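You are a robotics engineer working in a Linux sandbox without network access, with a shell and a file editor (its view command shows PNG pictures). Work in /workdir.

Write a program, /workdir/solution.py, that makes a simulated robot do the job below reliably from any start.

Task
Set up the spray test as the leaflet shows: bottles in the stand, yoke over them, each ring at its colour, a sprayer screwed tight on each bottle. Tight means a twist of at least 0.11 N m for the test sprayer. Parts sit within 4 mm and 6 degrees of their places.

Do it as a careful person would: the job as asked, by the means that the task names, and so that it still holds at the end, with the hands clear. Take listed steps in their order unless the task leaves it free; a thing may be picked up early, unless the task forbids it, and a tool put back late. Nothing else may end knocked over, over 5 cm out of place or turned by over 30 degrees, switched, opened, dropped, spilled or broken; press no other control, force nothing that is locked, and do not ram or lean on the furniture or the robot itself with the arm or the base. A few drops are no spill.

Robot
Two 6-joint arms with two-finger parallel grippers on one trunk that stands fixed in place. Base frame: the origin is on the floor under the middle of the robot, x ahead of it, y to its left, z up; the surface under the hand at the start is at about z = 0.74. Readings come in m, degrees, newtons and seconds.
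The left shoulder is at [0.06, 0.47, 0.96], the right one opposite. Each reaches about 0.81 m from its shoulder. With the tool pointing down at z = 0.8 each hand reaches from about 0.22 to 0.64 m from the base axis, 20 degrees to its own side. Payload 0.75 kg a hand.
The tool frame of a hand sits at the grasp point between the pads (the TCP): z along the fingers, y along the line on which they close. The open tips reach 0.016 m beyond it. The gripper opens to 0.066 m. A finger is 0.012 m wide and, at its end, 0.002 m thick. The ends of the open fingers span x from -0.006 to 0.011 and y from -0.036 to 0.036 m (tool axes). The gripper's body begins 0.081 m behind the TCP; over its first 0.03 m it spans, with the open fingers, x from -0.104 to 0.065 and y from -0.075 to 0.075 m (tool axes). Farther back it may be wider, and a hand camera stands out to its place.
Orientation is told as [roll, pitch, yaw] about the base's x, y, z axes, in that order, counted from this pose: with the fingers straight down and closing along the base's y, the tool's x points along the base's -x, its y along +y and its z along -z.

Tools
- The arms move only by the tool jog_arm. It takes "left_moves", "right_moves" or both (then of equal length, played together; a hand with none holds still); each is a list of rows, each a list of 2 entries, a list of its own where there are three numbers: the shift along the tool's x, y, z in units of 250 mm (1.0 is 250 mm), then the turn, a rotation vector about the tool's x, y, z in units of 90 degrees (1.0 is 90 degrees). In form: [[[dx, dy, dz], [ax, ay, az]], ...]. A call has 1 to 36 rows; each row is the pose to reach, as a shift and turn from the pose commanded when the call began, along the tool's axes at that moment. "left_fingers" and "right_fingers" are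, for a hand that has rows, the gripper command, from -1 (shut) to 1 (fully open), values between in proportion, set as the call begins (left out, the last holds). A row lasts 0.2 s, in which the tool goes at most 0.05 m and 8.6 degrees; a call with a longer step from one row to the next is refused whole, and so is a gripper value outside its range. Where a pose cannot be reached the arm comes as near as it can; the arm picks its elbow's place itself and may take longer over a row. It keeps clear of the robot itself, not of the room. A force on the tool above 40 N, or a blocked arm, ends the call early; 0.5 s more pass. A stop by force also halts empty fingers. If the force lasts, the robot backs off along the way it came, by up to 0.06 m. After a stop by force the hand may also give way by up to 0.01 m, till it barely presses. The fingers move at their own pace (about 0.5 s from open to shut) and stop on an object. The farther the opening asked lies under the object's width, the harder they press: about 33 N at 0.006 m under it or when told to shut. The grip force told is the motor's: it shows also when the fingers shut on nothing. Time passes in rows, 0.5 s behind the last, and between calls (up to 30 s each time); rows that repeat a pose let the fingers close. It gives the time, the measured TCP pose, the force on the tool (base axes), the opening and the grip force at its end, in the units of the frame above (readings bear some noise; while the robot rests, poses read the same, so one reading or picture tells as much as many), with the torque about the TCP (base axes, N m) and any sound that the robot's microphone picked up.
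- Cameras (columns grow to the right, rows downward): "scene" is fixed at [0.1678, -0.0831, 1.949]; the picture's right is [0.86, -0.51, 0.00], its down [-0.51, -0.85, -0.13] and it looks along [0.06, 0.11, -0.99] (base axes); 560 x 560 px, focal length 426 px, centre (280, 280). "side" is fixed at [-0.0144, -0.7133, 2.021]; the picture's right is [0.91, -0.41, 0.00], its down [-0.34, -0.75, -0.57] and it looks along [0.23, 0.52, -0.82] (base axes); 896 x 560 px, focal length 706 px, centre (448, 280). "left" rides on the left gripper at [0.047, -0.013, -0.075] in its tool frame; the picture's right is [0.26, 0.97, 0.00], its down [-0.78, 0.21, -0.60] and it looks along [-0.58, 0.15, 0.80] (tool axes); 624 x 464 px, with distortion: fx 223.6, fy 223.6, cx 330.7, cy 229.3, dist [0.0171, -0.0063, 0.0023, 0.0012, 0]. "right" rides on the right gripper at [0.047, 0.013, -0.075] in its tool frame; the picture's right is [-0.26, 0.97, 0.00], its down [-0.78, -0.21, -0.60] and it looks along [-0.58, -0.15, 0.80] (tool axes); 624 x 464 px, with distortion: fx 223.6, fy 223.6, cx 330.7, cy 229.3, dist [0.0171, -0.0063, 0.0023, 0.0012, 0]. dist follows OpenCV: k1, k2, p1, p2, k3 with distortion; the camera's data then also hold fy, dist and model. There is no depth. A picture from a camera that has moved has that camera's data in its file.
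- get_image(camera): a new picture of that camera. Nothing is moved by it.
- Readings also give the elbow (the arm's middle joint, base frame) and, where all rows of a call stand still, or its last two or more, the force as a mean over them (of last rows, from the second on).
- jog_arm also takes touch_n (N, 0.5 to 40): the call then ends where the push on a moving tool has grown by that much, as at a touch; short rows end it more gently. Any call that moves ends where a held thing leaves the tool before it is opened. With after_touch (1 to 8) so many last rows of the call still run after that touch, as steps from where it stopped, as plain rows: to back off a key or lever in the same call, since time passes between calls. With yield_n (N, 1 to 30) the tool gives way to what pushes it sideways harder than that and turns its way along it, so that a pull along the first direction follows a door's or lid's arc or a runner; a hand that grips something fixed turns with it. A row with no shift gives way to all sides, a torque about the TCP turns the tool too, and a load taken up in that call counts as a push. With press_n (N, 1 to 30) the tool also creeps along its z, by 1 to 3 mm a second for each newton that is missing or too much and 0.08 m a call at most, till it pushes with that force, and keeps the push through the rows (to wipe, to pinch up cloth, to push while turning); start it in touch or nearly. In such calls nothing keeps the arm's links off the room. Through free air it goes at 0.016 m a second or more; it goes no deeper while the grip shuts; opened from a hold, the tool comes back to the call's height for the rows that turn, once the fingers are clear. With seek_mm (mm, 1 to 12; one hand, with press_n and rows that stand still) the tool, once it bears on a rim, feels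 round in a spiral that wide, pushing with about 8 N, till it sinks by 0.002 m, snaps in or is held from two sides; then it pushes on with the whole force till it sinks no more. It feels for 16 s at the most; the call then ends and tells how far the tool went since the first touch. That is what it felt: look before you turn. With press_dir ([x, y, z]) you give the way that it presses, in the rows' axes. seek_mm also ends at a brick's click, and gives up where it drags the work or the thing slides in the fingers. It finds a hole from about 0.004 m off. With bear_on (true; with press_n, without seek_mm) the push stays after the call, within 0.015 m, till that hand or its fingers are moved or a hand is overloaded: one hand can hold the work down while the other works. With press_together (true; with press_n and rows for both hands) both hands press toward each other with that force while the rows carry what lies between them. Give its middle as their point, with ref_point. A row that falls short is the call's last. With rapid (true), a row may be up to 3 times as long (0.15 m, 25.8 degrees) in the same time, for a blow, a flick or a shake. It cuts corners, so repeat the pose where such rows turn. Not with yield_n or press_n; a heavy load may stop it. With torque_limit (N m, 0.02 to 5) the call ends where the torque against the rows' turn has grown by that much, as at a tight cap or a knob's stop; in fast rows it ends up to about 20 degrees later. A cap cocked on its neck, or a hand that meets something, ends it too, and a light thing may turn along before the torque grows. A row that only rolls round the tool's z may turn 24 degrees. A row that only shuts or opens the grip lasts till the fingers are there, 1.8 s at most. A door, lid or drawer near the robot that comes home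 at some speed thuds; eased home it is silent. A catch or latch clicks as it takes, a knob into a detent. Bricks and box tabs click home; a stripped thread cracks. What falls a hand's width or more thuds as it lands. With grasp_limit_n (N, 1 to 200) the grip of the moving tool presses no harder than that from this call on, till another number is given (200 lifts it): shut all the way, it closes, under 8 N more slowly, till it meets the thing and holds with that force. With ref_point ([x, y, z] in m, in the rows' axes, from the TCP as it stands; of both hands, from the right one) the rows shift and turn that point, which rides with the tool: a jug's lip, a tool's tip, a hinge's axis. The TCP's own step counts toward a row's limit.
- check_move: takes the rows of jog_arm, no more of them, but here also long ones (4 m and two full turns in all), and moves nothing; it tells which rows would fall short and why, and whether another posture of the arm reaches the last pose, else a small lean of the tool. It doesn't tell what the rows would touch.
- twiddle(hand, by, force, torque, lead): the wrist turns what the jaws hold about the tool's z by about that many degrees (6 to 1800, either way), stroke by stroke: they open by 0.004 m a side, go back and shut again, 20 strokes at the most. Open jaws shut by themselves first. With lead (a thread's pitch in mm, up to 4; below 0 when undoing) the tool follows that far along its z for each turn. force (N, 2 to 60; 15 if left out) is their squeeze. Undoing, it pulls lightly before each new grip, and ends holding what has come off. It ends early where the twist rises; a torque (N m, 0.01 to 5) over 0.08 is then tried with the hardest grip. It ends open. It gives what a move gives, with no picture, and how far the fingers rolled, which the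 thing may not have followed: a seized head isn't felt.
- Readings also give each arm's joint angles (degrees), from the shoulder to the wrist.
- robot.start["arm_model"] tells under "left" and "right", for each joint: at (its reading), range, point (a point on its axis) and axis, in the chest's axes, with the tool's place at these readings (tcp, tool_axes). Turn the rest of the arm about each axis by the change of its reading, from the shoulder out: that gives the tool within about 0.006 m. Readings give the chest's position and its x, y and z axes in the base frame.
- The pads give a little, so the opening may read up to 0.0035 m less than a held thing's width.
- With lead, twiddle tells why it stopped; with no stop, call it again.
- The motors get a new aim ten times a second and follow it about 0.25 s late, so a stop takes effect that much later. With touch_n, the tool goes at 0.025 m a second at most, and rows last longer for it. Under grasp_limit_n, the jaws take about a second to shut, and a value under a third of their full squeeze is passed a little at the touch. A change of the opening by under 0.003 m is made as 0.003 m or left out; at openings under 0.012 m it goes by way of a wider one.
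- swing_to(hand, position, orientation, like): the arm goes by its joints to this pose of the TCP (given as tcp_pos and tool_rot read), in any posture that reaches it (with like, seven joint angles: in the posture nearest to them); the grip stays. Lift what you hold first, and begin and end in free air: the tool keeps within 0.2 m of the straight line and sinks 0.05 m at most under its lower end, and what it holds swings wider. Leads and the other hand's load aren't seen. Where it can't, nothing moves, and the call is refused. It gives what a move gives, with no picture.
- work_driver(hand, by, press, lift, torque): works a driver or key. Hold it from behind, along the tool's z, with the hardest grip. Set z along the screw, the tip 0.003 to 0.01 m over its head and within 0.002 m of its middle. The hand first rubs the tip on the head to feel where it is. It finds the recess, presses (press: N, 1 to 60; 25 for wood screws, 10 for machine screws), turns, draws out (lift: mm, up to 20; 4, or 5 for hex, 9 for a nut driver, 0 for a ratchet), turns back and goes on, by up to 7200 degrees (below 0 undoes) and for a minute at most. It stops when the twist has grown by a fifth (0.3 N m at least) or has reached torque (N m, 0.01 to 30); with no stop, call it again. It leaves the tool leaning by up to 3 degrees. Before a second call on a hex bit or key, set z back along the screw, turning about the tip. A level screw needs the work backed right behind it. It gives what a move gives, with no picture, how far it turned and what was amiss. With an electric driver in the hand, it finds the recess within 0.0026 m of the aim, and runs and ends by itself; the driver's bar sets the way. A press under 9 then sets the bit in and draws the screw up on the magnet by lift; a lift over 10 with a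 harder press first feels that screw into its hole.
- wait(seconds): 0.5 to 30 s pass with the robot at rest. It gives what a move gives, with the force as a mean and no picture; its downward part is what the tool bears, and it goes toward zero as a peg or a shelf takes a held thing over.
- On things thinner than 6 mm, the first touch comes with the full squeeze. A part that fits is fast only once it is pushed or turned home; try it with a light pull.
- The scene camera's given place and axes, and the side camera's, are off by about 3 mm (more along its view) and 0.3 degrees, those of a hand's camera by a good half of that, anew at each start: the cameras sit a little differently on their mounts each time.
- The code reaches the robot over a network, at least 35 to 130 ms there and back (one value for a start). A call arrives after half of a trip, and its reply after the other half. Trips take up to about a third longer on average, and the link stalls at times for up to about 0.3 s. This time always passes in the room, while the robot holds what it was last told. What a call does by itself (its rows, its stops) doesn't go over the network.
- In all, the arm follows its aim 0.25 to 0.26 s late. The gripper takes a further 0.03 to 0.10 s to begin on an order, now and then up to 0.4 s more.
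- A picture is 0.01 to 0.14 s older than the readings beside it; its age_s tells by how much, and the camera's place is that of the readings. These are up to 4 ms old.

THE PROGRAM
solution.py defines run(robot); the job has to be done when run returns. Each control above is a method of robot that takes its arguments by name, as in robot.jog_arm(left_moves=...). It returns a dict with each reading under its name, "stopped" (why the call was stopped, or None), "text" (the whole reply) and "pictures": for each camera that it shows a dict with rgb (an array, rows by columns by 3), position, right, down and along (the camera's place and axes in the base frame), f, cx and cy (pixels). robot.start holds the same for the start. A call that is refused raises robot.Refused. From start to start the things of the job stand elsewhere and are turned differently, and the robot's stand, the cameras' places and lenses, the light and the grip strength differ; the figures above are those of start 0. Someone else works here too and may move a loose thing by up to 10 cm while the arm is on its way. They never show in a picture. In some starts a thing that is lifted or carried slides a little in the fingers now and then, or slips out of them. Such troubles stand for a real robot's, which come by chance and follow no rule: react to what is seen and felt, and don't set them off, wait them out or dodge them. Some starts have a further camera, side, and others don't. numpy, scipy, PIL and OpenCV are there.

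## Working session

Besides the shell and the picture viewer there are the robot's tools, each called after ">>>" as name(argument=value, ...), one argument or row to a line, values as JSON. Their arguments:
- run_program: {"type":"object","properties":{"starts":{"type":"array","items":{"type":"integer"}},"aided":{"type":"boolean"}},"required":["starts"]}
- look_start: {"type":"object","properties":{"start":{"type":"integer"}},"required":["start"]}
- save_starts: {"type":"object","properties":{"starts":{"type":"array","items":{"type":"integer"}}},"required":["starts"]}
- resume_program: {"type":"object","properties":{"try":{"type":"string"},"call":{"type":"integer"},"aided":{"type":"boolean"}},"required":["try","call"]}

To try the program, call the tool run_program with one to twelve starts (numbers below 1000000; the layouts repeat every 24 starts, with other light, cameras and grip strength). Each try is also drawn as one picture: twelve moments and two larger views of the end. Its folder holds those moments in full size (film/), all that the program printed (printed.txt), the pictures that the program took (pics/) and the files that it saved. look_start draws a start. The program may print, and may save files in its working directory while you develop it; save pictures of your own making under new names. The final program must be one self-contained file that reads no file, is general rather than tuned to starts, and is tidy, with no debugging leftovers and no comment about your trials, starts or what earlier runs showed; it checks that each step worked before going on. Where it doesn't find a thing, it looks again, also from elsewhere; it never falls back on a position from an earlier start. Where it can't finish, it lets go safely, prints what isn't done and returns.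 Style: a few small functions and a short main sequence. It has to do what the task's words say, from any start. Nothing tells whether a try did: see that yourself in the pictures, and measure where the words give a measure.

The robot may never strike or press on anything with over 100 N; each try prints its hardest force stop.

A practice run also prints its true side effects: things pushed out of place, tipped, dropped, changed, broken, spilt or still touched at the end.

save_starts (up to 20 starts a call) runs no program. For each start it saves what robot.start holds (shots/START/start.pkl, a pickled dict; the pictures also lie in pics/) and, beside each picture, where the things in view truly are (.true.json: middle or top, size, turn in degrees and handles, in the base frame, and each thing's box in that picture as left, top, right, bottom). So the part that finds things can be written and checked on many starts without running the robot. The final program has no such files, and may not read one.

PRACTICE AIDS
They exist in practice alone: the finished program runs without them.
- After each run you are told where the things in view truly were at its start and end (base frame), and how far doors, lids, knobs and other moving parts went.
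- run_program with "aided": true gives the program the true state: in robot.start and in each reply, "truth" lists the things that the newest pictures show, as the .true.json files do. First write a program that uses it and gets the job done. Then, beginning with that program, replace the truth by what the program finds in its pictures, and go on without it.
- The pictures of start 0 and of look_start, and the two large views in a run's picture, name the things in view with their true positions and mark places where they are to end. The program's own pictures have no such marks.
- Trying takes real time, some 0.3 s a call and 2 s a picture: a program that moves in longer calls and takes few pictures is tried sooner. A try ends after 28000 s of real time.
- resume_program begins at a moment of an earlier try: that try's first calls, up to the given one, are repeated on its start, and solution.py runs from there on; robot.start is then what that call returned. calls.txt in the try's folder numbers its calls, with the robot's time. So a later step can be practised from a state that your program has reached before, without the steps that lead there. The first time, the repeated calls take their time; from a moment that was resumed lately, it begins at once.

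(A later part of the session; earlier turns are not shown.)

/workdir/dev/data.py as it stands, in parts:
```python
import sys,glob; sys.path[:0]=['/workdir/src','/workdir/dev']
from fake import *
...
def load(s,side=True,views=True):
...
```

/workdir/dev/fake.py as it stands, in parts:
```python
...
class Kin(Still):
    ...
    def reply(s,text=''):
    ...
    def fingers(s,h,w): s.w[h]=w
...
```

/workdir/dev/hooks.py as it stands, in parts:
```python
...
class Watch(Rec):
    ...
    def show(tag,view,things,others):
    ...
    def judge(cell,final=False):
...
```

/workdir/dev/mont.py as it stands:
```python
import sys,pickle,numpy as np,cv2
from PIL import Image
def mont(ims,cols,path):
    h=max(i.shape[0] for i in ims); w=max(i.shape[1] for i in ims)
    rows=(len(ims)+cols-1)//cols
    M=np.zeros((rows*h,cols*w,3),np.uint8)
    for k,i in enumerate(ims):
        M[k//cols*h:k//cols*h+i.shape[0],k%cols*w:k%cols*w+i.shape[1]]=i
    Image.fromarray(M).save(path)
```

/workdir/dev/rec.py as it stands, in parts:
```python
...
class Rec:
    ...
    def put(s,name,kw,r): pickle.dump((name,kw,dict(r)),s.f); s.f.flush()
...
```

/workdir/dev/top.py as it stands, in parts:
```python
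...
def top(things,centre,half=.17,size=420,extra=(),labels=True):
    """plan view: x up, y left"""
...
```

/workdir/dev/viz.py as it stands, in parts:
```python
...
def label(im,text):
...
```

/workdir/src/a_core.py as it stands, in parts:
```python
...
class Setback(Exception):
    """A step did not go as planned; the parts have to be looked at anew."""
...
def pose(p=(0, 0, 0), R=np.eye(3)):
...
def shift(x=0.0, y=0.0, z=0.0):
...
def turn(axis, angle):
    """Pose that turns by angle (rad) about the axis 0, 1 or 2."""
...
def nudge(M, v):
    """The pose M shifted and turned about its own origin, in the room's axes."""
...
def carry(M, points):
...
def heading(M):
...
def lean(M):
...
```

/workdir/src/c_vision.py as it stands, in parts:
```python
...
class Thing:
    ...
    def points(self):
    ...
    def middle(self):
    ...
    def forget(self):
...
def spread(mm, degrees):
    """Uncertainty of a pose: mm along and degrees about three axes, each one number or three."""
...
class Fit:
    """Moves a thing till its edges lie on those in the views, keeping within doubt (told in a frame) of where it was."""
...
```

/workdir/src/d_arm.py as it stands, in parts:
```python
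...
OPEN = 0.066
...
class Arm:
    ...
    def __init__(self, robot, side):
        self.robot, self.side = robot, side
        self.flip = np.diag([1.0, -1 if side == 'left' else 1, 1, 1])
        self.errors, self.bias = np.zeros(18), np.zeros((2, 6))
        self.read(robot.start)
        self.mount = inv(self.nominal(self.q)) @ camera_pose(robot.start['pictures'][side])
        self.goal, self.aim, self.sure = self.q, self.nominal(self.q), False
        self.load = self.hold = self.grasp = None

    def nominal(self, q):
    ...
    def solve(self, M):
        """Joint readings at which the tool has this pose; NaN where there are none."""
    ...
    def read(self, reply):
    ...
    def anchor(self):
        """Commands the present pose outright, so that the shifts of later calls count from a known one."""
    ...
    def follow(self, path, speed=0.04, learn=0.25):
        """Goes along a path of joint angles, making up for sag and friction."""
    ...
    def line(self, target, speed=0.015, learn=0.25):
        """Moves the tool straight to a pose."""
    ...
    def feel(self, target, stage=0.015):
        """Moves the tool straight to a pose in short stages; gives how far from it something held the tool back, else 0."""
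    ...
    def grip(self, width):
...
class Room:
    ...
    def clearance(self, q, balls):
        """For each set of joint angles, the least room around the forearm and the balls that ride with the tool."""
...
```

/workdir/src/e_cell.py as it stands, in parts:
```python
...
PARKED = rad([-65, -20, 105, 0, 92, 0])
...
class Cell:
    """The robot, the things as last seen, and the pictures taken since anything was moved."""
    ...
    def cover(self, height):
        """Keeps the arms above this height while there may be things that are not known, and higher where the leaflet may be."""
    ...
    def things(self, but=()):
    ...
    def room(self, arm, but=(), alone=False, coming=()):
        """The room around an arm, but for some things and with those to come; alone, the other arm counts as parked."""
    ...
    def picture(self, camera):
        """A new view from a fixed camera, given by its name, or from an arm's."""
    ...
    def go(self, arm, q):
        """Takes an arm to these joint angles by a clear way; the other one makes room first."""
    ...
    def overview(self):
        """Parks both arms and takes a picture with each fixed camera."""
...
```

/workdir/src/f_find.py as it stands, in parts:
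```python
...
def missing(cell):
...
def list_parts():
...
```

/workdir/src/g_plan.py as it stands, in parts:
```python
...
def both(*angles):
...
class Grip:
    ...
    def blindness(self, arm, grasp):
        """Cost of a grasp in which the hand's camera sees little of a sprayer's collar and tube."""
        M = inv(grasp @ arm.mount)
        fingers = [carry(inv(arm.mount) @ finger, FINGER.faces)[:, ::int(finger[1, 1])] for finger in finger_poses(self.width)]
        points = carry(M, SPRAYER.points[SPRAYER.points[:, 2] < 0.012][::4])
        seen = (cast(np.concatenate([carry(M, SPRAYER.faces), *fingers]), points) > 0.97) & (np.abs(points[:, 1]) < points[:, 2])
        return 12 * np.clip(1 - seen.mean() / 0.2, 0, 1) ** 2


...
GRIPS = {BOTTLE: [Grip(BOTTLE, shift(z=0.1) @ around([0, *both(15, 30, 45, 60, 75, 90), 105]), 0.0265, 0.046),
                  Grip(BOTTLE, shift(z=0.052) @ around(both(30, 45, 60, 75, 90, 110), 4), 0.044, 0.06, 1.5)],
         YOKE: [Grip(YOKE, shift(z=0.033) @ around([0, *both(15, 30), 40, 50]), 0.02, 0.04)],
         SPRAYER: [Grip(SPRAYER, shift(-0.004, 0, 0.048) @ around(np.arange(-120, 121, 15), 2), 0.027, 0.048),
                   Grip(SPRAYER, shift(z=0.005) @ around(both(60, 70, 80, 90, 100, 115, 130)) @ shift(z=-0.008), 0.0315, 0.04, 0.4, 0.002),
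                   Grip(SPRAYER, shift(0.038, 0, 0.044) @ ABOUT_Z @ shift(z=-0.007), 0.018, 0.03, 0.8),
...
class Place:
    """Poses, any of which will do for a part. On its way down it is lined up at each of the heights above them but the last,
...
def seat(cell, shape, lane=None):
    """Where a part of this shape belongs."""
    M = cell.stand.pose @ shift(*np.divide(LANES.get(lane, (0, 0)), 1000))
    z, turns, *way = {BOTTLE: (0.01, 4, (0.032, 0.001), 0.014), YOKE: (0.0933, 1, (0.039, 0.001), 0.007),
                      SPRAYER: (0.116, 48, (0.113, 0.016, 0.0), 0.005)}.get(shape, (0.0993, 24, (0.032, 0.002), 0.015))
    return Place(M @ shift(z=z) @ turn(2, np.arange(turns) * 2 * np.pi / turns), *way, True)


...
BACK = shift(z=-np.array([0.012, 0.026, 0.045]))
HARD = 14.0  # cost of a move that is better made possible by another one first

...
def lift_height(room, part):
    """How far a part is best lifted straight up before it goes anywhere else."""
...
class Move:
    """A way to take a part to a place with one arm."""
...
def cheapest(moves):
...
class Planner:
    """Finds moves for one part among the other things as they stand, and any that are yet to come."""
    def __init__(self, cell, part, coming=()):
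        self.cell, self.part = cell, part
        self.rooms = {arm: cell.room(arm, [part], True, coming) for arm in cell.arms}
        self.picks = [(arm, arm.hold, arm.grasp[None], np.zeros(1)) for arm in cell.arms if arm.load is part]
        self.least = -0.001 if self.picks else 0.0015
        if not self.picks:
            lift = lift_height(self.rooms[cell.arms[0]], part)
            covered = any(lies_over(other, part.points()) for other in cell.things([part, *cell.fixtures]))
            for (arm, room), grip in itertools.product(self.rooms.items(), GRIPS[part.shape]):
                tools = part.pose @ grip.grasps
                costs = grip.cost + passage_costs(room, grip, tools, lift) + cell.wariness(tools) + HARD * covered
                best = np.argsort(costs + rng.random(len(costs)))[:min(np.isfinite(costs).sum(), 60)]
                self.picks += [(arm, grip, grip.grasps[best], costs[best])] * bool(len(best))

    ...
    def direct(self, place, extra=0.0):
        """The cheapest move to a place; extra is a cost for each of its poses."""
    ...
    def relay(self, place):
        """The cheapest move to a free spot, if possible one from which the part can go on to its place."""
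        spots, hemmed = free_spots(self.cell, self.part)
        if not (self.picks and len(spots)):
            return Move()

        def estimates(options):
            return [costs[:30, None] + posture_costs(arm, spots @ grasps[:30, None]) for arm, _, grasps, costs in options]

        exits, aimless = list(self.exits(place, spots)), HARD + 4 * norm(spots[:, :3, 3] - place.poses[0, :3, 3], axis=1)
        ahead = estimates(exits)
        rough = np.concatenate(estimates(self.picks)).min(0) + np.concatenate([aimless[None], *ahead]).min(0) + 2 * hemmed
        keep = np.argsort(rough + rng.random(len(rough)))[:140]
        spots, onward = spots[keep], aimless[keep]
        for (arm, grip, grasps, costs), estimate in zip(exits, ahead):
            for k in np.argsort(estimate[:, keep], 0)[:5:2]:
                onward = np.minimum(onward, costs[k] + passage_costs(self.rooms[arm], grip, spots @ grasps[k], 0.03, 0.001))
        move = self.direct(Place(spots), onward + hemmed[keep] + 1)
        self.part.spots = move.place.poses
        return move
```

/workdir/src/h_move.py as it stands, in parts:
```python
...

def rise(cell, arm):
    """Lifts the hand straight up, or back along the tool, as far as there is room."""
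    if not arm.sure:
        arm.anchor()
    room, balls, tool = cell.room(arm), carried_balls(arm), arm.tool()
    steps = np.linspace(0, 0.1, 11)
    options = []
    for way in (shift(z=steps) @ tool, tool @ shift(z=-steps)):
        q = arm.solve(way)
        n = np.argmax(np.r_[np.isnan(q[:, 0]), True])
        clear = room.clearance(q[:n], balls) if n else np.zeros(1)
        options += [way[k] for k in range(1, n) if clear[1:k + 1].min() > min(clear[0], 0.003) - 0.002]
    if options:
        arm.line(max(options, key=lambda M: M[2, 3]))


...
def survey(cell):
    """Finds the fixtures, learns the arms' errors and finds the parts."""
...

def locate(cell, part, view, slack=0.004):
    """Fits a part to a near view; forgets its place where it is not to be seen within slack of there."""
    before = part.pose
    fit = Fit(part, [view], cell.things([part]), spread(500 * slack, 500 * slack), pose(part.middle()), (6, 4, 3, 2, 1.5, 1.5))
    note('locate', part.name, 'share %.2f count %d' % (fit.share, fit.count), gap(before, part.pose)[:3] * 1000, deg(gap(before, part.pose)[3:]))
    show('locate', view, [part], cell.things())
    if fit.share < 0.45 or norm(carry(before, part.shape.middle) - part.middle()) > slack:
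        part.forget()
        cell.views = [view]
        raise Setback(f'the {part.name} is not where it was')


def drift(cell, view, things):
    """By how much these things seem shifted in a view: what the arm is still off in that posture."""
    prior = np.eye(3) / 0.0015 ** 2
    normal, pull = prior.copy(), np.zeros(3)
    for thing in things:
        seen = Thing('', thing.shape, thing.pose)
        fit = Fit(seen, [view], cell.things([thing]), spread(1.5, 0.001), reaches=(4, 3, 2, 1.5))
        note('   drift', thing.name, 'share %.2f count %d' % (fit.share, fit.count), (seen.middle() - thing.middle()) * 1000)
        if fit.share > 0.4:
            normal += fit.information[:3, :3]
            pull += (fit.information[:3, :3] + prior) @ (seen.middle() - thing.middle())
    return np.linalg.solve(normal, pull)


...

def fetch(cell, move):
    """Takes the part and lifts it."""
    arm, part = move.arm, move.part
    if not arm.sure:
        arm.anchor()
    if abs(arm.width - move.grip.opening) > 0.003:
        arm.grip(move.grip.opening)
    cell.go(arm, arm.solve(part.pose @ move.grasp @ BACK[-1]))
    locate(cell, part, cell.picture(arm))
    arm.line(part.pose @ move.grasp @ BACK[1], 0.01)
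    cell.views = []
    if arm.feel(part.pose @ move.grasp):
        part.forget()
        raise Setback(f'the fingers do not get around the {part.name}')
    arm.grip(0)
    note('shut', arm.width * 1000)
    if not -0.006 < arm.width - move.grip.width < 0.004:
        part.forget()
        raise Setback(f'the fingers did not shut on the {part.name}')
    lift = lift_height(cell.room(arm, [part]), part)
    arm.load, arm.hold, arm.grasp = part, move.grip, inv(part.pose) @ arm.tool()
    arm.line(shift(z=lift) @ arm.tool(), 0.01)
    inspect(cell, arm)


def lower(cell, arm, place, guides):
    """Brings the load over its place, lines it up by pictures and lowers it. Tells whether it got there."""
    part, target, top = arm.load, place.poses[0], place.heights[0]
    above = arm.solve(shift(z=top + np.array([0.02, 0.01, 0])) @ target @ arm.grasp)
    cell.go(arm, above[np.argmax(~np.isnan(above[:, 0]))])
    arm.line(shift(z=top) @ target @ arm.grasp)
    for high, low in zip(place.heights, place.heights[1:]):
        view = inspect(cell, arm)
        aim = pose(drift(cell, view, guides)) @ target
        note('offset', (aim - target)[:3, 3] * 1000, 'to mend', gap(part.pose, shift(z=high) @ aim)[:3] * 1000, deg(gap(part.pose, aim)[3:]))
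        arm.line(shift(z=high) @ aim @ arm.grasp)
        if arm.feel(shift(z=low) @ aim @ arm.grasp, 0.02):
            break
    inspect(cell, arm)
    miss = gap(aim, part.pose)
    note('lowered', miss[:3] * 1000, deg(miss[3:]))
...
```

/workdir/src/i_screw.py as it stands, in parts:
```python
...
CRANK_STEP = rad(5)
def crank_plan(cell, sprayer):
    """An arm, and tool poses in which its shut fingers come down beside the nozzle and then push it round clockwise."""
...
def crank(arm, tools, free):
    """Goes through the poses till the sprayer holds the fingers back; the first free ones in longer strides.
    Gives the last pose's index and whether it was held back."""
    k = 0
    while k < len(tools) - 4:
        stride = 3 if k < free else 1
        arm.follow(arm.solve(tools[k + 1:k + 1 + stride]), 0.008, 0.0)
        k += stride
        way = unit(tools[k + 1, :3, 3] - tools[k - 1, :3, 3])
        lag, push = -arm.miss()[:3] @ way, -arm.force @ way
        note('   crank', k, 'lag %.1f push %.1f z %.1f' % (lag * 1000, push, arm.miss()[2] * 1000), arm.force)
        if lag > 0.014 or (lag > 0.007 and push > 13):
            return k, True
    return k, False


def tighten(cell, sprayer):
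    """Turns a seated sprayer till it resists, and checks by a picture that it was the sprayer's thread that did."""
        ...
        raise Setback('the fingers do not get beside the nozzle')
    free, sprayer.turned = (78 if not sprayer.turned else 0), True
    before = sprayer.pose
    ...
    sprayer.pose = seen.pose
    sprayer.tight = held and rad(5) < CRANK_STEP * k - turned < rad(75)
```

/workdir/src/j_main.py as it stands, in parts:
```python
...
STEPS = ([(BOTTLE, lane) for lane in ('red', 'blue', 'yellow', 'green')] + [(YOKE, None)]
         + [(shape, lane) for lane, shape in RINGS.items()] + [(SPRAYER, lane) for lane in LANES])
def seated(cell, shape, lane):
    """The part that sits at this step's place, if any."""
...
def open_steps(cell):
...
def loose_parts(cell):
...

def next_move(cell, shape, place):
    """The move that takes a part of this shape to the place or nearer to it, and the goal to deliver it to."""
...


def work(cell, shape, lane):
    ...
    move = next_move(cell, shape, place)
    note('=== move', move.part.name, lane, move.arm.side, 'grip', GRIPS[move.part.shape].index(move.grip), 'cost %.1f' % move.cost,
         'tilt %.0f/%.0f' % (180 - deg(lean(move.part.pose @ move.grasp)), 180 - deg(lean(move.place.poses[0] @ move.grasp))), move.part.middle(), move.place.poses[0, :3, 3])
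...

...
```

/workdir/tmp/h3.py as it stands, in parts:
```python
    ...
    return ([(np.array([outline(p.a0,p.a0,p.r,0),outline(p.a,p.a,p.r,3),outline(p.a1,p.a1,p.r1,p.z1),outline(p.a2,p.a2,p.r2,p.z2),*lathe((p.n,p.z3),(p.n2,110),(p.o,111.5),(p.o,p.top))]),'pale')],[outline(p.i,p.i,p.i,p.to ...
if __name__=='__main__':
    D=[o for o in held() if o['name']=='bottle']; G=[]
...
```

```bash
cd /workdir; python - <<'EOF'
def sub(path,old,new,count=1):
    s=open(path).read(); assert old in s,(path,old); open(path,'w').write(s.replace(old,new,count))
sub('src/g_plan.py',"12 * np.clip(1 - seen.mean() / 0.2, 0, 1) ** 2","10 * np.clip(1 - seen.mean() / 0.16, 0, 1) ** 2")
sub('src/g_plan.py',"np.argsort(costs + rng.random(len(costs)))[:min(np.isfinite(costs).sum(), 60)]","np.argsort(costs + 1.5 * rng.random(len(costs)))[:np.isfinite(costs).sum()]")
sub('src/g_plan.py',"onward + hemmed[keep] + 1)","onward + hemmed[keep] + 1 + self.part.shunts)")
sub('src/g_plan.py',"(0.0993, 24, (0.032, 0.002), 0.015)","(0.0993, 24, (0.032, 0.002), 0.018)")
sub('src/g_plan.py',"HARD = 14.0  # cost of a move that is better made possible by another one first",
 "FAIR = 6.0  # a move that costs more is weighed against a relay over the table\nHARD = 14.0  # one that costs more is better made easier by another move first")
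sub('src/d_arm.py',"self.load = self.hold = self.grasp = None","self.load = self.hold = self.grasp = self.origin = None")
s=open('src/h_move.py').read()
s=s.replace('''            rise(cell, arm)
    cell.cover(TABLE + 0.12)''','''            rise(cell, arm)
        if arm.width < OPEN - 0.004:
            arm.grip(OPEN)
    cell.cover(TABLE + 0.12)''')
a=s.index("def locate("); b=s.index("def drift(")
s=s[:a]+'''def locate(cell, part, view, slack=0.004):
    """Fits a part to a near view; forgets its place where it is not to be seen within slack of there."""
    tries = [Thing('', part.shape, part.pose) for _ in range(2)]
    for seen, doubt, reaches in zip(tries, (1.5, 500 * slack), ((3, 2, 1.5, 1.5), (7, 5, 3, 2, 1.5, 1.5))):
        seen.share = Fit(seen, [view], cell.things([part]), spread(doubt, doubt), pose(part.middle()), reaches).share
    seen = tries[int(tries[1].share > tries[0].share + 0.03)]
    note('locate', part.name, 'share %.2f %.2f' % (tries[0].share, tries[1].share), (seen.middle() - part.middle()) * 1000, deg(gap(part.pose, seen.pose)[3:]))
    show('locate', view, [seen], cell.things([part]))
    if seen.share < 0.45 or norm(seen.middle() - part.middle()) > slack:
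        part.forget()
        cell.views = [view]
        raise Setback(f'the {part.name} is not where it should be')
    part.pose = seen.pose


'''+s[b:]
a=s.index("def fetch(")
s=s[:a]+'''def fetch(cell, move):
    """Takes the part and lifts it."""
    arm, part = move.arm, move.part
    if not arm.sure:
        arm.anchor()
    if abs(arm.width - move.grip.opening) > 0.003:
        arm.grip(move.grip.opening)
    cell.go(arm, arm.solve(part.pose @ move.grasp @ BACK[-1]))
    locate(cell, part, cell.picture(arm))
    arm.line(part.pose @ move.grasp @ BACK[1], 0.01)
    lift, cell.views = lift_height(cell.room(arm, [part]), part), []
    arm.origin = Place(part.pose, (lift, 0.001))
    part.forget()
    if arm.feel(part.last @ move.grasp):
        raise Setback(f'the fingers do not get around the {part.name}')
    arm.grip(0)
    note('shut', round(arm.width * 1000, 1), 'lift', lift)
    if not max(move.grip.width - 0.006, 0.0012) < arm.width < move.grip.width + 0.004:
        raise Setback(f'the fingers did not shut on the {part.name}')
    arm.load, arm.hold, arm.grasp = part, move.grip, inv(part.last) @ arm.tool()
    arm.line(shift(z=lift) @ arm.tool(), 0.01)
    inspect(cell, arm)


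def line_up(cell, arm, target, height):
    """Brings the load exactly over its target, by a picture of both. Gives the tool pose in which it would be at the target."""
    view, centre = inspect(cell, arm), cell.stand.middle()
    guides = [thing for thing in cell.things([arm.load]) if thing is cell.stand
              or max(norm(thing.middle()[:2] - target[:2, 3]), norm((thing.middle() - centre)[:2])) < 0.085]
    aim = pose(drift(cell, view, guides)) @ target
    note('offset', (aim - target)[:3, 3] * 1000, 'to mend', gap(arm.load.pose, shift(z=height) @ aim)[:3] * 1000, deg(gap(arm.load.pose, aim)[3:]))
    arm.line(shift(z=height) @ aim @ arm.grasp)
    return aim @ arm.grasp


def work_in(arm, tool, tries):
    """Lowers the tool to a pose. Where the load lands on a rim, it is raised a little and tried again slightly to one side."""
    arm.feel(tool, 0.022)
    for k in range(tries):
        short = gap(tool, arm.tool())[2]
        if short < 0.005:
            return
        note('   peck', k, 'short %.1f' % (short * 1000))
        aside = turn(2, 2.4 * k)[:3, 0] * (0.0009 + 0.0002 * k)
        arm.goal = arm.q
        arm.line(pose(aside + (short + 0.004) * Z) @ tool, 0.007, 0.0)
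        arm.feel(pose(aside) @ tool)


def lower(cell, arm, place):
    """Brings the load over its place and lowers it. Tells whether it got there; if not, it is over the place again."""
    target, heights = place.poses[0], place.heights
    above = arm.solve(shift(z=heights[0] + np.array([0.02, 0.01, 0])) @ target @ arm.grasp)
    cell.go(arm, above[np.argmax(~np.isnan(above[:, 0]))])
    arm.line(shift(z=heights[0]) @ target @ arm.grasp)
    k = 0
    for _ in range(len(heights) + 1):
        tool = line_up(cell, arm, target, heights[k])
        last = k == len(heights) - 2
        work_in(arm, shift(z=heights[k + 1]) @ tool, 6 if last and place.exact else 0)
        if last:
            inspect(cell, arm)
        miss = gap(target, arm.load.pose)
        note('lowered', k, miss[:3] * 1000, deg(miss[3:]))
        if last and miss[2] < place.caught and norm(miss[3:5]) < rad(15):
            return True
        if not last and miss[2] < heights[k + 1] + 0.007:
            k += 1
        else:
            arm.goal = arm.q
            arm.line(shift(z=max(heights[k] - miss[2], 0)) @ arm.tool(), 0.01)
    arm.line(shift(z=heights[0] - heights[k]) @ arm.tool(), 0.01)
    return False


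def release(cell, arm, place):
    """Lets go, draws the hand back and checks that the part stands where it was put."""
    part, opening = arm.load, arm.hold.opening
    arm.load, cell.views = None, []
    part.pose = place.poses[0]
    arm.grip(opening)
    arm.line(arm.tool() @ BACK[-1], 0.008)
    locate(cell, part, cell.picture(arm), 0.004 if place.exact else 0.01)
    if place.exact:
        part.pose = place.poses[0] @ turn(2, heading(inv(place.poses[0]) @ part.pose))
    else:
        part.shunts += 1


def deliver(cell, arm, goal, due):
    """Puts the load at its goal, if that is due and the way it is held allows it; else on a free spot, or back where it was."""
    for attempt in range(4):
        planner = Planner(cell, arm.load)
        move = planner.direct(goal) if due and attempt < 2 else Move()
        if move.cost > FAIR:
            move = cheapest([move, planner.relay(goal)])
        place = arm.origin if move.cost == np.inf or attempt == 3 else move.place
        note('deliver', 'goal' if place.exact else 'back' if place is arm.origin else 'spot', 'cost %.1f' % move.cost, place.poses[0, :3, 3])
        try:
            if lower(cell, arm, place):
                break
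        except Setback as trouble:
            note('setback', trouble)
            if not still_holds(cell, arm):
                raise
        cell.mishaps = np.r_[cell.mishaps, place.poses @ arm.grasp]
    else:
        raise Setback(f'the {arm.load.name} cannot be put down')
    release(cell, arm, place)


def still_holds(cell, arm):
    """Whether the load is still between the fingers; if not, its place counts as unknown."""
    if not arm.sure:
        arm.anchor()
    if arm.load and arm.width < 0.0012:
        arm.load.forget()
        arm.load, cell.views = None, []
    return arm.load is not None
'''
open('src/h_move.py','w').write(s)
s=open('src/j_main.py').read()
a=s.index("def next_move(")
s=s[:a]+'''def goal_of(cell, part):
    """The place that a part of this kind goes to next."""
    return seat(cell, *next(step for step in [*open_steps(cell), *STEPS] if step[0] is part.shape))


def nearest_first(parts, points, within):
    tree = cKDTree(points)
    distances = np.array([tree.query(part.points())[0].min() for part in parts])
    return [parts[k] for k in np.argsort(distances) if distances[k] < within]


def shut_in(cell):
    """The parts beside the stand that could hardly be taken any more once it is full."""
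    coming = [Thing('', shape, M) for shape, lane in STEPS for M in seat(cell, shape, lane).poses[::12]]

    def ease(part, coming):
        return min((costs.min() for *_, costs in Planner(cell, part, coming).picks), default=np.inf)

    near = nearest_first([part for part in loose_parts(cell) if part.shape not in (BOTTLE, YOKE)], cell.stand.points(), 0.05)
    return [part for part in near if not part.shunts and ease(part, coming) > max(4.5, ease(part, ()) + 2)]


def in_the_way(cell, shape, place, move):
    """The loose parts that are better put aside before this move to the place, the most pressing first."""
    others = [part for part in loose_parts(cell) if part is not move.part and part.shunts < 4]
    path = carry(shift(z=np.arange(0, place.heights[0], 0.005)) @ place.poses[0], shape.points).reshape(-1, 3)
    found = nearest_first(others, path, 0.005) + ([] if seated(cell, YOKE, None) else shut_in(cell))
    if move.cost > HARD:
        for part in [part for part in loose_parts(cell) if part.shape is shape]:
            found += nearest_first([other for other in others if other is not part], part.points(), 0.045)
        found += nearest_first(others, path, 0.1)
    return found


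def next_move(cell, shape, place):
    """The move that takes a part of this shape to the place or nearer to it, or else one that makes room for that."""
    planners = [Planner(cell, part) for part in loose_parts(cell) if part.shape is shape]
    move = cheapest(planner.direct(place) for planner in planners)
    if move.cost > FAIR:
        move = cheapest([move, *(planner.relay(place) for planner in planners)])
    for other in in_the_way(cell, shape, place, move):
        planner = Planner(cell, other)
        if any(costs.min() < HARD for *_, costs in planner.picks):
            aside = planner.relay(goal_of(cell, other))
            if aside.cost < np.inf:
                return aside, False
    if move.cost == np.inf:
        raise Setback('no hand can take the part')
    return move, True


def work(cell, shape, lane):
    """Does one move toward a step of the job."""
    part = seated(cell, shape, lane)
    if part:
        return tighten(cell, part)
    move, due = next_move(cell, shape, seat(cell, shape, lane))
    note('=== move', move.part.name, lane if due else 'ASIDE', move.arm.side, 'grip', GRIPS[move.part.shape].index(move.grip), 'cost %.1f' % move.cost,
         'tilt %.0f/%.0f' % (180 - deg(lean(move.part.pose @ move.grasp)), 180 - deg(lean(move.place.poses[0] @ move.grasp))), move.part.middle(), move.place.poses[0, :3, 3])
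    goal = goal_of(cell, move.part)
    cell.mishaps = np.r_[cell.mishaps, [move.part.pose @ move.grasp]]
    try:
        fetch(cell, move)
    except Setback:
        if not still_holds(cell, move.arm):
            raise
    deliver(cell, move.arm, goal, due)


def free_hands(cell):
    """After a setback: lets go of whatever is between the fingers."""
    for arm in cell.arms:
        if still_holds(cell, arm):
            arm.load.forget()
            arm.load, cell.views = None, []
        if arm.width < 0.04:
            arm.grip(arm.width + 0.014)


def run(robot):
    cell = Cell(robot)
    survey(cell)
    do_job(cell)


def do_job(cell):
    setbacks = 0
    judge(cell)
    while open_steps(cell) and setbacks < 6:
        try:
            find_missing(cell)
            if open_steps(cell):
                work(cell, *open_steps(cell)[0])
            judge(cell)
        except Setback as trouble:
            note('SETBACK', trouble)
            setbacks += 1
            judge(cell)
            free_hands(cell)
    cell.overview()
    judge(cell, True)
    print('open steps', [lane for shape, lane in open_steps(cell)], 'setbacks', setbacks)
'''
open('src/j_main.py','w').write(s)
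sub('src/i_screw.py','''    while k < len(tools) - 4:
        stride = 3 if k < free else 1''','''    while k < len(tools) - 4:
        stride = 5 if k < free else 2''')
sub('src/i_screw.py',"if lag > 0.014 or (lag > 0.007 and push > 13):","if lag > 0.012 or (lag > 0.007 and push > 12):")
sub('src/i_screw.py',"(78 if not sprayer.turned else 0)","(85 if not sprayer.turned else 0)")
sub('src/i_screw.py',"    sprayer.tight = held and rad(5) < CRANK_STEP * k - turned < rad(75)\n","    sprayer.tight = held and rad(5) < CRANK_STEP * k - turned < rad(85)\n    if not sprayer.tight:\n        raise Setback('the sprayer has not come tight')\n")
EOF
cat > dev/sim.py <<'EOF'
"""planning-only simulation: ideal arm, perfect sight with a little noise"""
import sys,builtins,time; sys.path[:0]=['/workdir/src','/workdir/dev']
from data import *
builtins.show=lambda *a:None; builtins.judge=lambda *a:None
import d_arm,h_move,i_screw,j_main,g_plan
from j_main import *
d_arm.friction_band=lambda q:(np.zeros(6),np.zeros(6))
noise=np.random.default_rng(5)
def jiggle(M,c,mm,dg): return nudge(pose(c),noise.normal(size=6)*spread(mm,dg))@pose(-c)@M
def locate(cell,part,view,slack=0): part.pose=jiggle(part.pose,part.middle(),(.6,.6,.3),.4)
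def inspect(cell,arm):
    arm.load.pose=jiggle(arm.load.pose,arm.tool()[:3,3],.5,.7); arm.grasp=inv(arm.load.pose)@arm.tool()
def find_missing(cell):
    for p in missing(cell): p.pose=p.last
def tighten(cell,s):
    arm,tools=crank_plan(cell,s); cell.go(arm,arm.solve(shift(z=.04)@tools[0])); arm.grip(0); arm.feel(tools[0]); k,_=crank(arm,tools[:106],85)
    arm.follow(arm.solve(tools[k-1:max(k-7,0):-1]),0.008,0.0); arm.line(shift(z=.04)@arm.tool(arm.goal)); arm.grip(OPEN); s.pose=s.pose@turn(2,rad(-452)); s.tight=True; builtins.note('cranked',arm.side,180-deg(lean(tools[0])))
h_move.locate=locate; h_move.inspect=inspect; h_move.drift=lambda *a:np.zeros(3); j_main.find_missing=find_missing; j_main.tighten=tighten
def setup(s):
    cell,truth=load(s,views=False); cell.parts=list_parts(); cell.unseen=[]
    for p,(n,M) in zip(cell.parts,pickle.load(open(f'/workdir/tmp/parts{s}.pkl','rb'))): p.pose=M
    r=cell.robot; cell.picture=lambda c:None
    for a in cell.arms: a.robot=r; r.q[a.side]=PARKED.copy(); a.read(r.reply()); a.goal=a.q; a.aim=a.nominal(a.q); a.sure=True
    st={'w':0}; f0=h_move.fetch
    def fetch(cell,move):
        st['w']=move.grip.width-.001
        try: f0(cell,move)
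        finally: st['w']=0
    j_main.fetch=fetch
    r.fingers=lambda h,w:r.w.__setitem__(h,max(w,st['w']))
    return cell
def play(s,verbose=False,cell=None):
    cell=cell or setup(s); out=[]
    def note(*a):
        t=' '.join(map(str,a))
        if verbose and not t.startswith('  '): print(t)
        if t.startswith('=== move'):
            if len(out)>90: raise SystemExit
            out.append(' %s%s%s%s:%s'%('!' if a[2]=='ASIDE' else '',a[1][0].upper() if 'ring' not in a[1] else a[1][0],a[3][0],a[5] or '',a[6][5:]))
        if t.startswith('deliver') and a[1]!='goal': out.append('~' if a[1]=='spot' else '<')
        if t.lower().startswith('setback'): out.append(' [%s]'%t)
        if t.startswith('cranked'): out.append('@%s%.0f'%(a[1][0],a[2]))
    builtins.note=note; t=time.time(); pr=builtins.print
    try: j_main.print=lambda *a:None; do_job(cell)
    except SystemExit: out.append(' LOOP')
    print(s,'FAIL' if open_steps(cell) else 'ok','%.0fs calls %d'%(time.time()-t,cell.robot.calls),''.join(out),flush=True); return cell
if __name__=='__main__':
    for s in sys.argv[1:]: play(int(s.rstrip('v')),s.endswith('v'))
EOF
export OMP_NUM_THREADS=1 OPENBLAS_NUM_THREADS=1; (python dev/sim.py 0 1 2 3 4 5 6 7 8 9 10 11 > tmp/sa.txt 2>&1 &  python dev/sim.py 12 13 14 15 16 17 18 19 20 21 22 23 > tmp/sb.txt 2>&1; wait); cat tmp/sa.txt tmp/sb.txt | cut -c1-700
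```

```text
0 ok 20s calls 428  Bl:1.0 Bl:0.7 Bl:0.7 Bl:0.7 Yl:0.7 br:3.5 rl:17.5 gr:2.0 yr:1.7 Sr:4.8@l0 Sr1:5.4~ Sr1:2.8@l24 Sr1:5.8~ Sr1:2.7@l0 Sr1:6.0~ Sr2:2.6@l8
1 ok 11s calls 378  Br:1.1 Bl:1.0 Bl:1.1 Bl:0.8 Yl:0.9 br:1.9 rr:1.5 gr:2.0 yr:1.5 Sr:3.5@l24 Sr:2.6@r16 Sr2:4.3@l8 Sr1:3.7@r0
2 ok 18s calls 420  Bl:1.0 Bl:0.7 Bl:0.8 Bl:1.0 Yl:0.8 !Sr1:6.0~ br:2.8 !Sr4:7.1~ rr:1.8 gr:1.9 yr:1.7 Sr:2.0@l0 Sr1:2.8@r16 Sr1:2.9@l0 Sr1:5.8~ Sr2:2.7@r0
3 ok 14s calls 389  !Sr1:6.3~ Br:1.1 Bl:0.9 Bl:1.0 Bl:0.7 Yl:0.9 br:2.1 rr:1.6 gr:1.8 yr:1.6 Sr:2.6@l24 Sr1:2.8@r16 Sr2:3.9@l8 Sr1:3.0@r0
4 ok 23s calls 424  Bl:1.0 Bl:0.7 Bl:0.8 Bl:0.7 Yl:0.7 bl:4.0 rl:1.7 gr:2.2 !Sr1:6.2~ yr:1.7 Sl1:3.0@l16 Sr2:3.8@l32 Sr4:8.0~ Sr1:2.9@l0 Sr4:21.6~ Sr2:2.7@l16
5 ok 17s calls 432  Br:0.9 Br:1.1 Bl:3.2 Bl:1.3 Yl:2.2 br:1.9 rr:1.6 gr:1.5 !Sr1:6.5~ yr:1.4 Sr:2.4@r32 Sr2:6.5~ Sr1:2.8@r16 Sl2:2.7@r16 Sr4:7.4~ Sr2:2.6@r0
6 ok 9s calls 381  Br:1.1 Bl:1.0 Bl:1.1 Bl:0.8 Yl:1.1 br:1.9 rr:1.7 gr:1.8 yr:1.6 Sr:2.5@l16 Sr2:3.3@r16 Sr2:4.8@l0 Sr2:3.4@r0
7 ok 13s calls 392  Bl:1.3 Bl:1.0 Bl:1.0 Bl:0.8 Yl:1.0 br:2.3 rr:1.8 gr:2.1 yr:2.0 Sr:4.7@l24 Sr1:3.3@r32 Sr1:5.1@l0 Sr4:6.8~ Sr2:2.7@r16
8 ok 25s calls 436  !rr:4.1~ Br:0.9 Bl:0.9 Bl:1.1 Bl:0.7 Yl:0.9 br:2.0 rr:1.5 gr:1.8 yr:1.4 Sr3:7.8~ Sr1:8.0~ Sr2:4.3@l24 Sr2:3.3@r16 Sr2:6.5~ Sr1:2.9@l8 Sr2:3.0@r0
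9 ok 16s calls 403  Bl:1.2 Bl:0.7 Bl:0.9 Bl:0.7 Yl:0.7 br:2.1 rr:2.0 gr:2.0 yr:1.7 Sr:4.4@l16 Sr3:3.3@r24 Sr1:5.5~ Sr1:3.1@l0 Sr4:7.0~ Sr2:2.7@r8
10 ok 20s calls 417  Bl:1.0 Bl:0.7 Bl:0.8 Bl:0.8 Yl:0.7 br:3.5 rr:1.8 gr:2.0 yr:1.7 Sr2:9.0~ Sr1:6.8~ Sl1:3.1@l0 Sr:3.2@l24 Sr:3.9@l0 Sr1:5.6~ Sr2:2.7@l8
11 ok 13s calls 411  Bl:0.8 Bl:0.7 Bl:0.7 Bl:0.7 Yl:0.8 br:5.2~ bl:1.6 rl:1.5 gr:2.7 yr:1.8 Sl2:4.2@l0 Sr1:3.4@l16 Sr:3.5@l0 Sr1:5.1~ Sr2:2.7@l0
12 ok 13s calls 390  Br:1.2 Bl:0.9 Bl:1.1 Bl:0.8 Yl:0.9 br:1.9 rr:1.5 gr:1.7 yr:1.5 Sr:2.5@l24 Sr1:2.9@r16 Sr1:5.5~ Sr1:3.1@l8 Sr1:3.7@r0
13 ok 14s calls 390  Br:1.0 Bl:0.7 Bl:0.9 Bl:0.8 Yl:0.8 br:2.1 rr:1.7 gr:2.2 yr:1.5 Sr:3.8@l8 Sr3:3.2@r24 Sr1:5.7~ Sr1:2.8@l0 Sr2:2.8@r8
14 ok 15s calls 404  Bl:1.1 Bl:0.8 Bl:0.8 Bl:0.8 Yl:0.7 !Sr4:10.2~ br:3.8 rr:1.7 gr:1.9 yr:2.1 Sr1:4.2@l0 Sr1:3.1@r16 Sr1:4.3@l0 Sr3:6.2~ Sr2:2.7@r0
15 ok 16s calls 391  Bl:1.0 Bl:0.7 Bl:0.8 Bl:0.8 Yl:0.7 br:2.6 rr:1.9 gr:2.0 yr:1.7 Sr:4.8@l0 Sr1:3.3@l24 Sr4:7.1~ Sr1:3.1@l0 Sr2:3.3@l8
16 ok 17s calls 390  Br:2.0 Bl:1.2 Bl:1.4 Bl:1.0 Yl:1.2 br:1.9 rr:1.5 gr:1.7 yr:1.4 Sr:2.5@r32 Sr3:4.7@r16 Sr2:3.9@r16 Sr1:5.7~ Sr2:2.6@r0
17 ok 19s calls 443  Bl:1.0 Bl:0.7 Bl:0.7 Bl:0.7 !Sr4:21.9~ Yl:0.7 !Sl4:7.0~ br:4.4~ bl:1.6 rl:1.5 gr:4.3~ gl:1.5 yr:1.8 Sl2:2.5@l8 Sr:3.6@l24 Sr2:4.1@l0 Sr1:4.6@l0
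18 ok 16s calls 429  Bl:1.2 Bl:0.9 Bl:0.9 Bl:0.7 Yl:0.9 br:4.5~ bl:1.6 rr:2.8 !Sr1:19.7~ gr:2.5 !Sl4:7.3~ yr:1.9 Sl2:2.5@l24 Sr1:3.1@l40 Sr1:3.1@l0 Sr:2.0@l24
19 ok 17s calls 398  Bl:1.0 Bl:0.7 Bl:0.8 Bl:0.8 Yl:0.7 br:2.0 rr:1.6 gr:1.9 yr:1.4 Sr:4.8@l8 Sr1:5.7~ Sr1:2.8@r24 Sr4:6.6~ Sr1:2.8@l0 Sr1:6.1@r8
20 FAIL 13s calls 335  Bl:2.2 Bl:1.2 Bl:1.3 Bl:1.0 Yl:1.3 br:2.1 rr:2.0 gr:1.9 yr:1.6 Sr2:7.7~ Sl2:2.6@l40 Sr:2.3@r32 Sr2:3.5@l24 [SETBACK no hand can take the part] [SETBACK no hand can take the part] [SETBACK no hand can take the part] [SETBACK no hand can take the part] [SETBACK no hand can take the part] [SETBACK no hand can take the part]
21 ok 19s calls 460  Bl:0.7 Bl:0.7 Bl:0.8 Bl:0.8 Yl:0.7 br:19.3~ br:20.0~ br:21.3~ bl:2.1 rl:1.6 !Sr3:10.4~ gr:2.1 yr:1.8 Sr:5.3@l0 Sr1:2.9@l8 Sr2:5.8~ Sr1:3.0@l0 Sr1:6.3~ Sr2:2.7@l0
22 ok 18s calls 432  Bl:1.2 Bl:1.0 Bl:1.0 Bl:0.7 Yl:0.9 !Sr4:10.0~ br:4.5~ bl:1.6 rr:2.2 gr:2.5 yr:1.8 Sl1:2.8@l24 Sr1:3.1@l40 Sr2:3.6@l0 Sr4:7.7~ Sr2:2.6@l24
23 ok 18s calls 405  Br:0.6 Br:1.0 Bl:1.3 Bl:1.0 Yl:1.2 br:1.9 rr:1.5 gr:1.7 yr:2.2 Sr4:7.2~ Sl2:2.7@l40 Sr1:3.7@r16 Sr2:3.8@r16 Sr4:6.8~ Sr2:2.6@r0
```

```bash
cd /workdir
cat > tmp/p3.py <<'EOF'
import sys; sys.path[:0]=['/workdir/src','/workdir/dev']
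from sim import *
from top import top
ims=[]
for s in map(int,sys.argv[1:]):
    cell=setup(s); ims.append(label(top(cell.things(),cell.stand.pose[:2,3]+[0,-.15],.32,500),s)); print(s,cell.stand.pose[:2,3])
mont(ims,4,'tmp/m.png')
EOF
python tmp/p3.py 20 21 0
```

```text
20 [ 0.49 -0.02]
21 [0.34 0.13]
0 [0.39 0.08]
```

View /workdir/tmp/m.png

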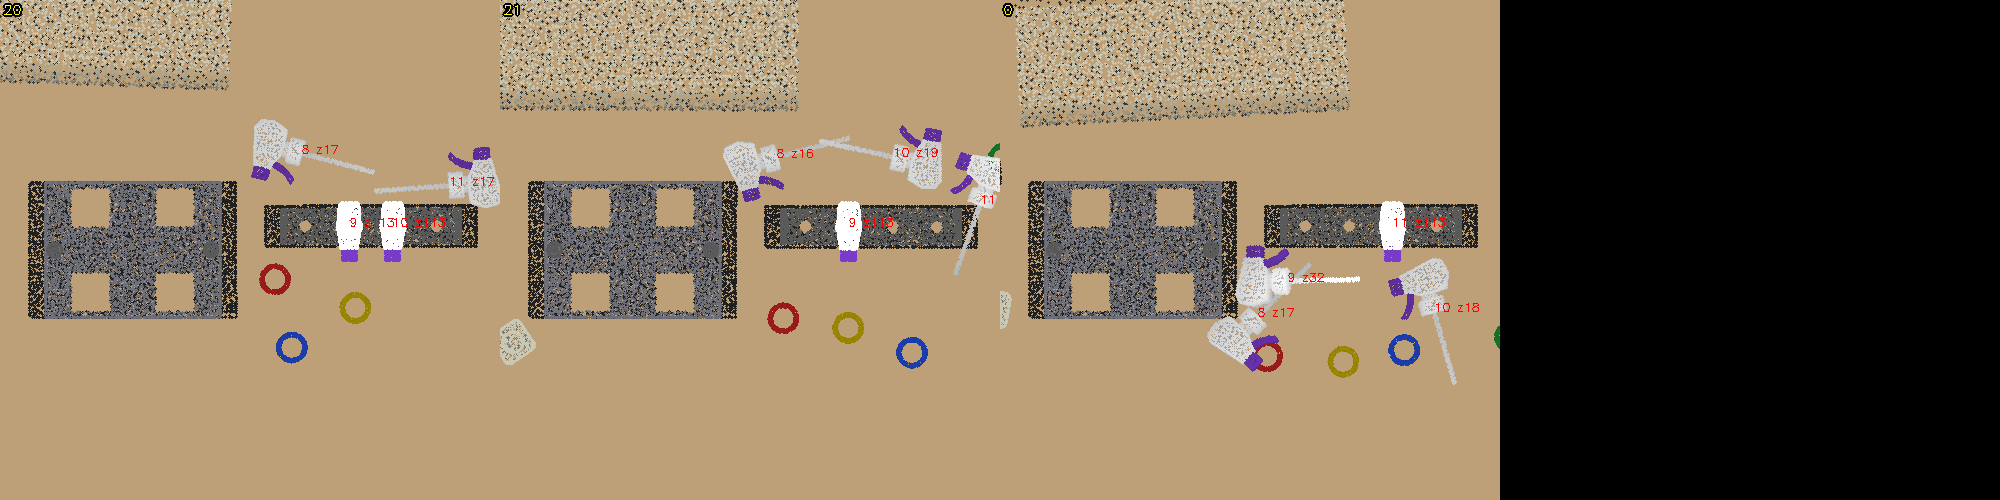

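```bash
cd /workdir; cat > tmp/p4.py <<'EOF'
import sys; sys.path[:0]=['/workdir/src','/workdir/dev']
from sim import *
def report(s,k):
    cell=setup(s); part=cell.things()[k]; print(s,k,part.name,'z collar/tip',(carry(part.pose,[[0,0,0],[0,0,-.095]])[:,2]-TABLE)*1000)
    coming=[Thing('',shape,M) for shape,lane in STEPS for M in seat(cell,shape,lane).poses[::12]]
    for tag,c,loose in(('now',(),1),('full',coming,1),('fixtures only',(),0)):
        out=[]
        for arm in cell.arms:
            room=cell.room(arm,[part] if loose else cell.parts,True,c)
            for j,g in enumerate(GRIPS[part.shape]):
                T=part.pose@g.grasps; ways=np.concatenate([T[:,None],shift(z=[.004,.02])@T[:,None],T[:,None]@BACK],1); q=arm.solve(ways); ok=~np.isnan(q).any((1,2))
                if ok.any():
                    cl=room.clearance(q[ok].reshape(-1,6),g.balls).reshape(ok.sum(),-1).min(1)*1000; out.append('%s%d:%d %s'%(arm.side[0],j,ok.sum(),np.sort(cl)[::-1][:3].round(1)))
        print('  ',tag,' '.join(out))
for a in sys.argv[1:]: report(*map(int,a.split(':')))
EOF
python tmp/p4.py 20:8 20:11 0:8 0:9
```

```text
20 8 sprayer z collar/tip [17.28 22.02]
   now r1:33 [ -9.3 -10.1 -11.2] r2:10 [-16.4 -17.1 -17.5] r4:125 [ -6.8  -7.1 -16.1]
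   full r1:33 [ -9.3 -10.1 -11.2] r2:10 [-17.5 -17.8 -18.5] r4:125 [ -6.8  -7.1 -16.1]
   fixtures only r1:33 [-2.6 -3.3 -9.3] r2:10 [-16.4 -17.1 -17.5] r4:125 [-6.1 -6.1 -6.8]
20 11 sprayer z collar/tip [17.04 21.14]
   now r0:10 [-60.4 -60.4 -61.2] r1:85 [-2.7 -5.2 -5.4] r2:1 [5.] r3:4 [-10.7 -11.5 -12.9] r4:146 [-6.2 -8.7 -9.6]
   full r0:10 [-60.4 -60.4 -61.2] r1:85 [-2.7 -5.2 -5.4] r2:1 [5.] r3:4 [-10.7 -11.5 -12.9] r4:146 [-6.2 -8.7 -9.6]
   fixtures only r0:10 [-60.4 -60.4 -61.2] r1:85 [-2.7 -5.2 -5.4] r2:1 [5.] r3:4 [-10.7 -11.5 -12.9] r4:146 [-6.2 -8.7 -9.2]
0 8 sprayer z collar/tip [16.65 15.13]
   now l0:6 [-62. -62. -62.] l1:30 [-3.7 -4.7 -4.7] l2:5 [8.5 7.1 3.8] l3:8 [ -0.8  -1.  -15.9] l4:30 [-5.1 -5.2 -5.2] r0:10 [-50.3 -50.5 -62. ] r1:73 [-2.9 -3.7 -4.6] r2:13 [8.5 7.1 3.8] r3:1 [-0.8] r4:155 [-1.  -2.2 -2.6]
   full l0:6 [-62. -62. -62.] l1:30 [-14.1 -15.7 -17.2] l2:5 [-0.3 -1.8 -8.4] l3:8 [-19.4 -32.3 -32.3] l4:30 [ -5.8 -10.2 -11.6] r0:10 [-50.3 -50.5 -62. ] r1:73 [ -2.9  -5.8 -10.4] r2:13 [-0.2 -1.8 -8.4] r3:1 [-19.4] r4:155 [-1.  -2.2 -2.6]
   fixtures only l0:6 [-62. -62. -62.] l1:30 [4.6 3.5 2.3] l2:5 [14.3 11.6 11. ] l3:8 [ -0.8  -1.  -15.9] l4:30 [9.4 7.8 5.7] r0:10 [-50.3 -50.5 -62. ] r1:73 [5.8 4.6 4.5] r2:13 [14.3 12.9 12.2] r3:1 [-0.8] r4:155 [9.4 8.  7.9]
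0 9 sprayer z collar/tip [32.35 60.41]
   now l1:33 [6.7 5.8 2.6] l3:12 [-1.7 -1.7 -2. ] l4:23 [25.4 24.2 23. ] r0:6 [-62. -62. -62.] r1:98 [6.7 5.8 5.4] r2:1 [-14.9] r3:14 [-1.7 -1.7 -2. ] r4:234 [29.3 29.3 28.9]
   full l1:33 [-2.6 -3.3 -5.8] l3:12 [-15.5 -17.8 -17.8] l4:23 [25.4 16.4 12.1] r0:6 [-62. -62. -62.] r1:98 [3.4 3.2 2.3] r2:1 [-22.] r3:14 [-15.5 -17.8 -17.8] r4:234 [29.3 28.9 28.9]
   fixtures only l1:33 [14.5 13.7  9. ] l3:12 [-1.7 -1.7 -2. ] l4:23 [28.2 26.8 25.4] r0:6 [-62. -62. -62.] r1:98 [16.2 16.1 16. ] r2:1 [-14.9] r3:14 [-1.7 -1.7 -2. ] r4:234 [29.8 29.8 29.3]
```

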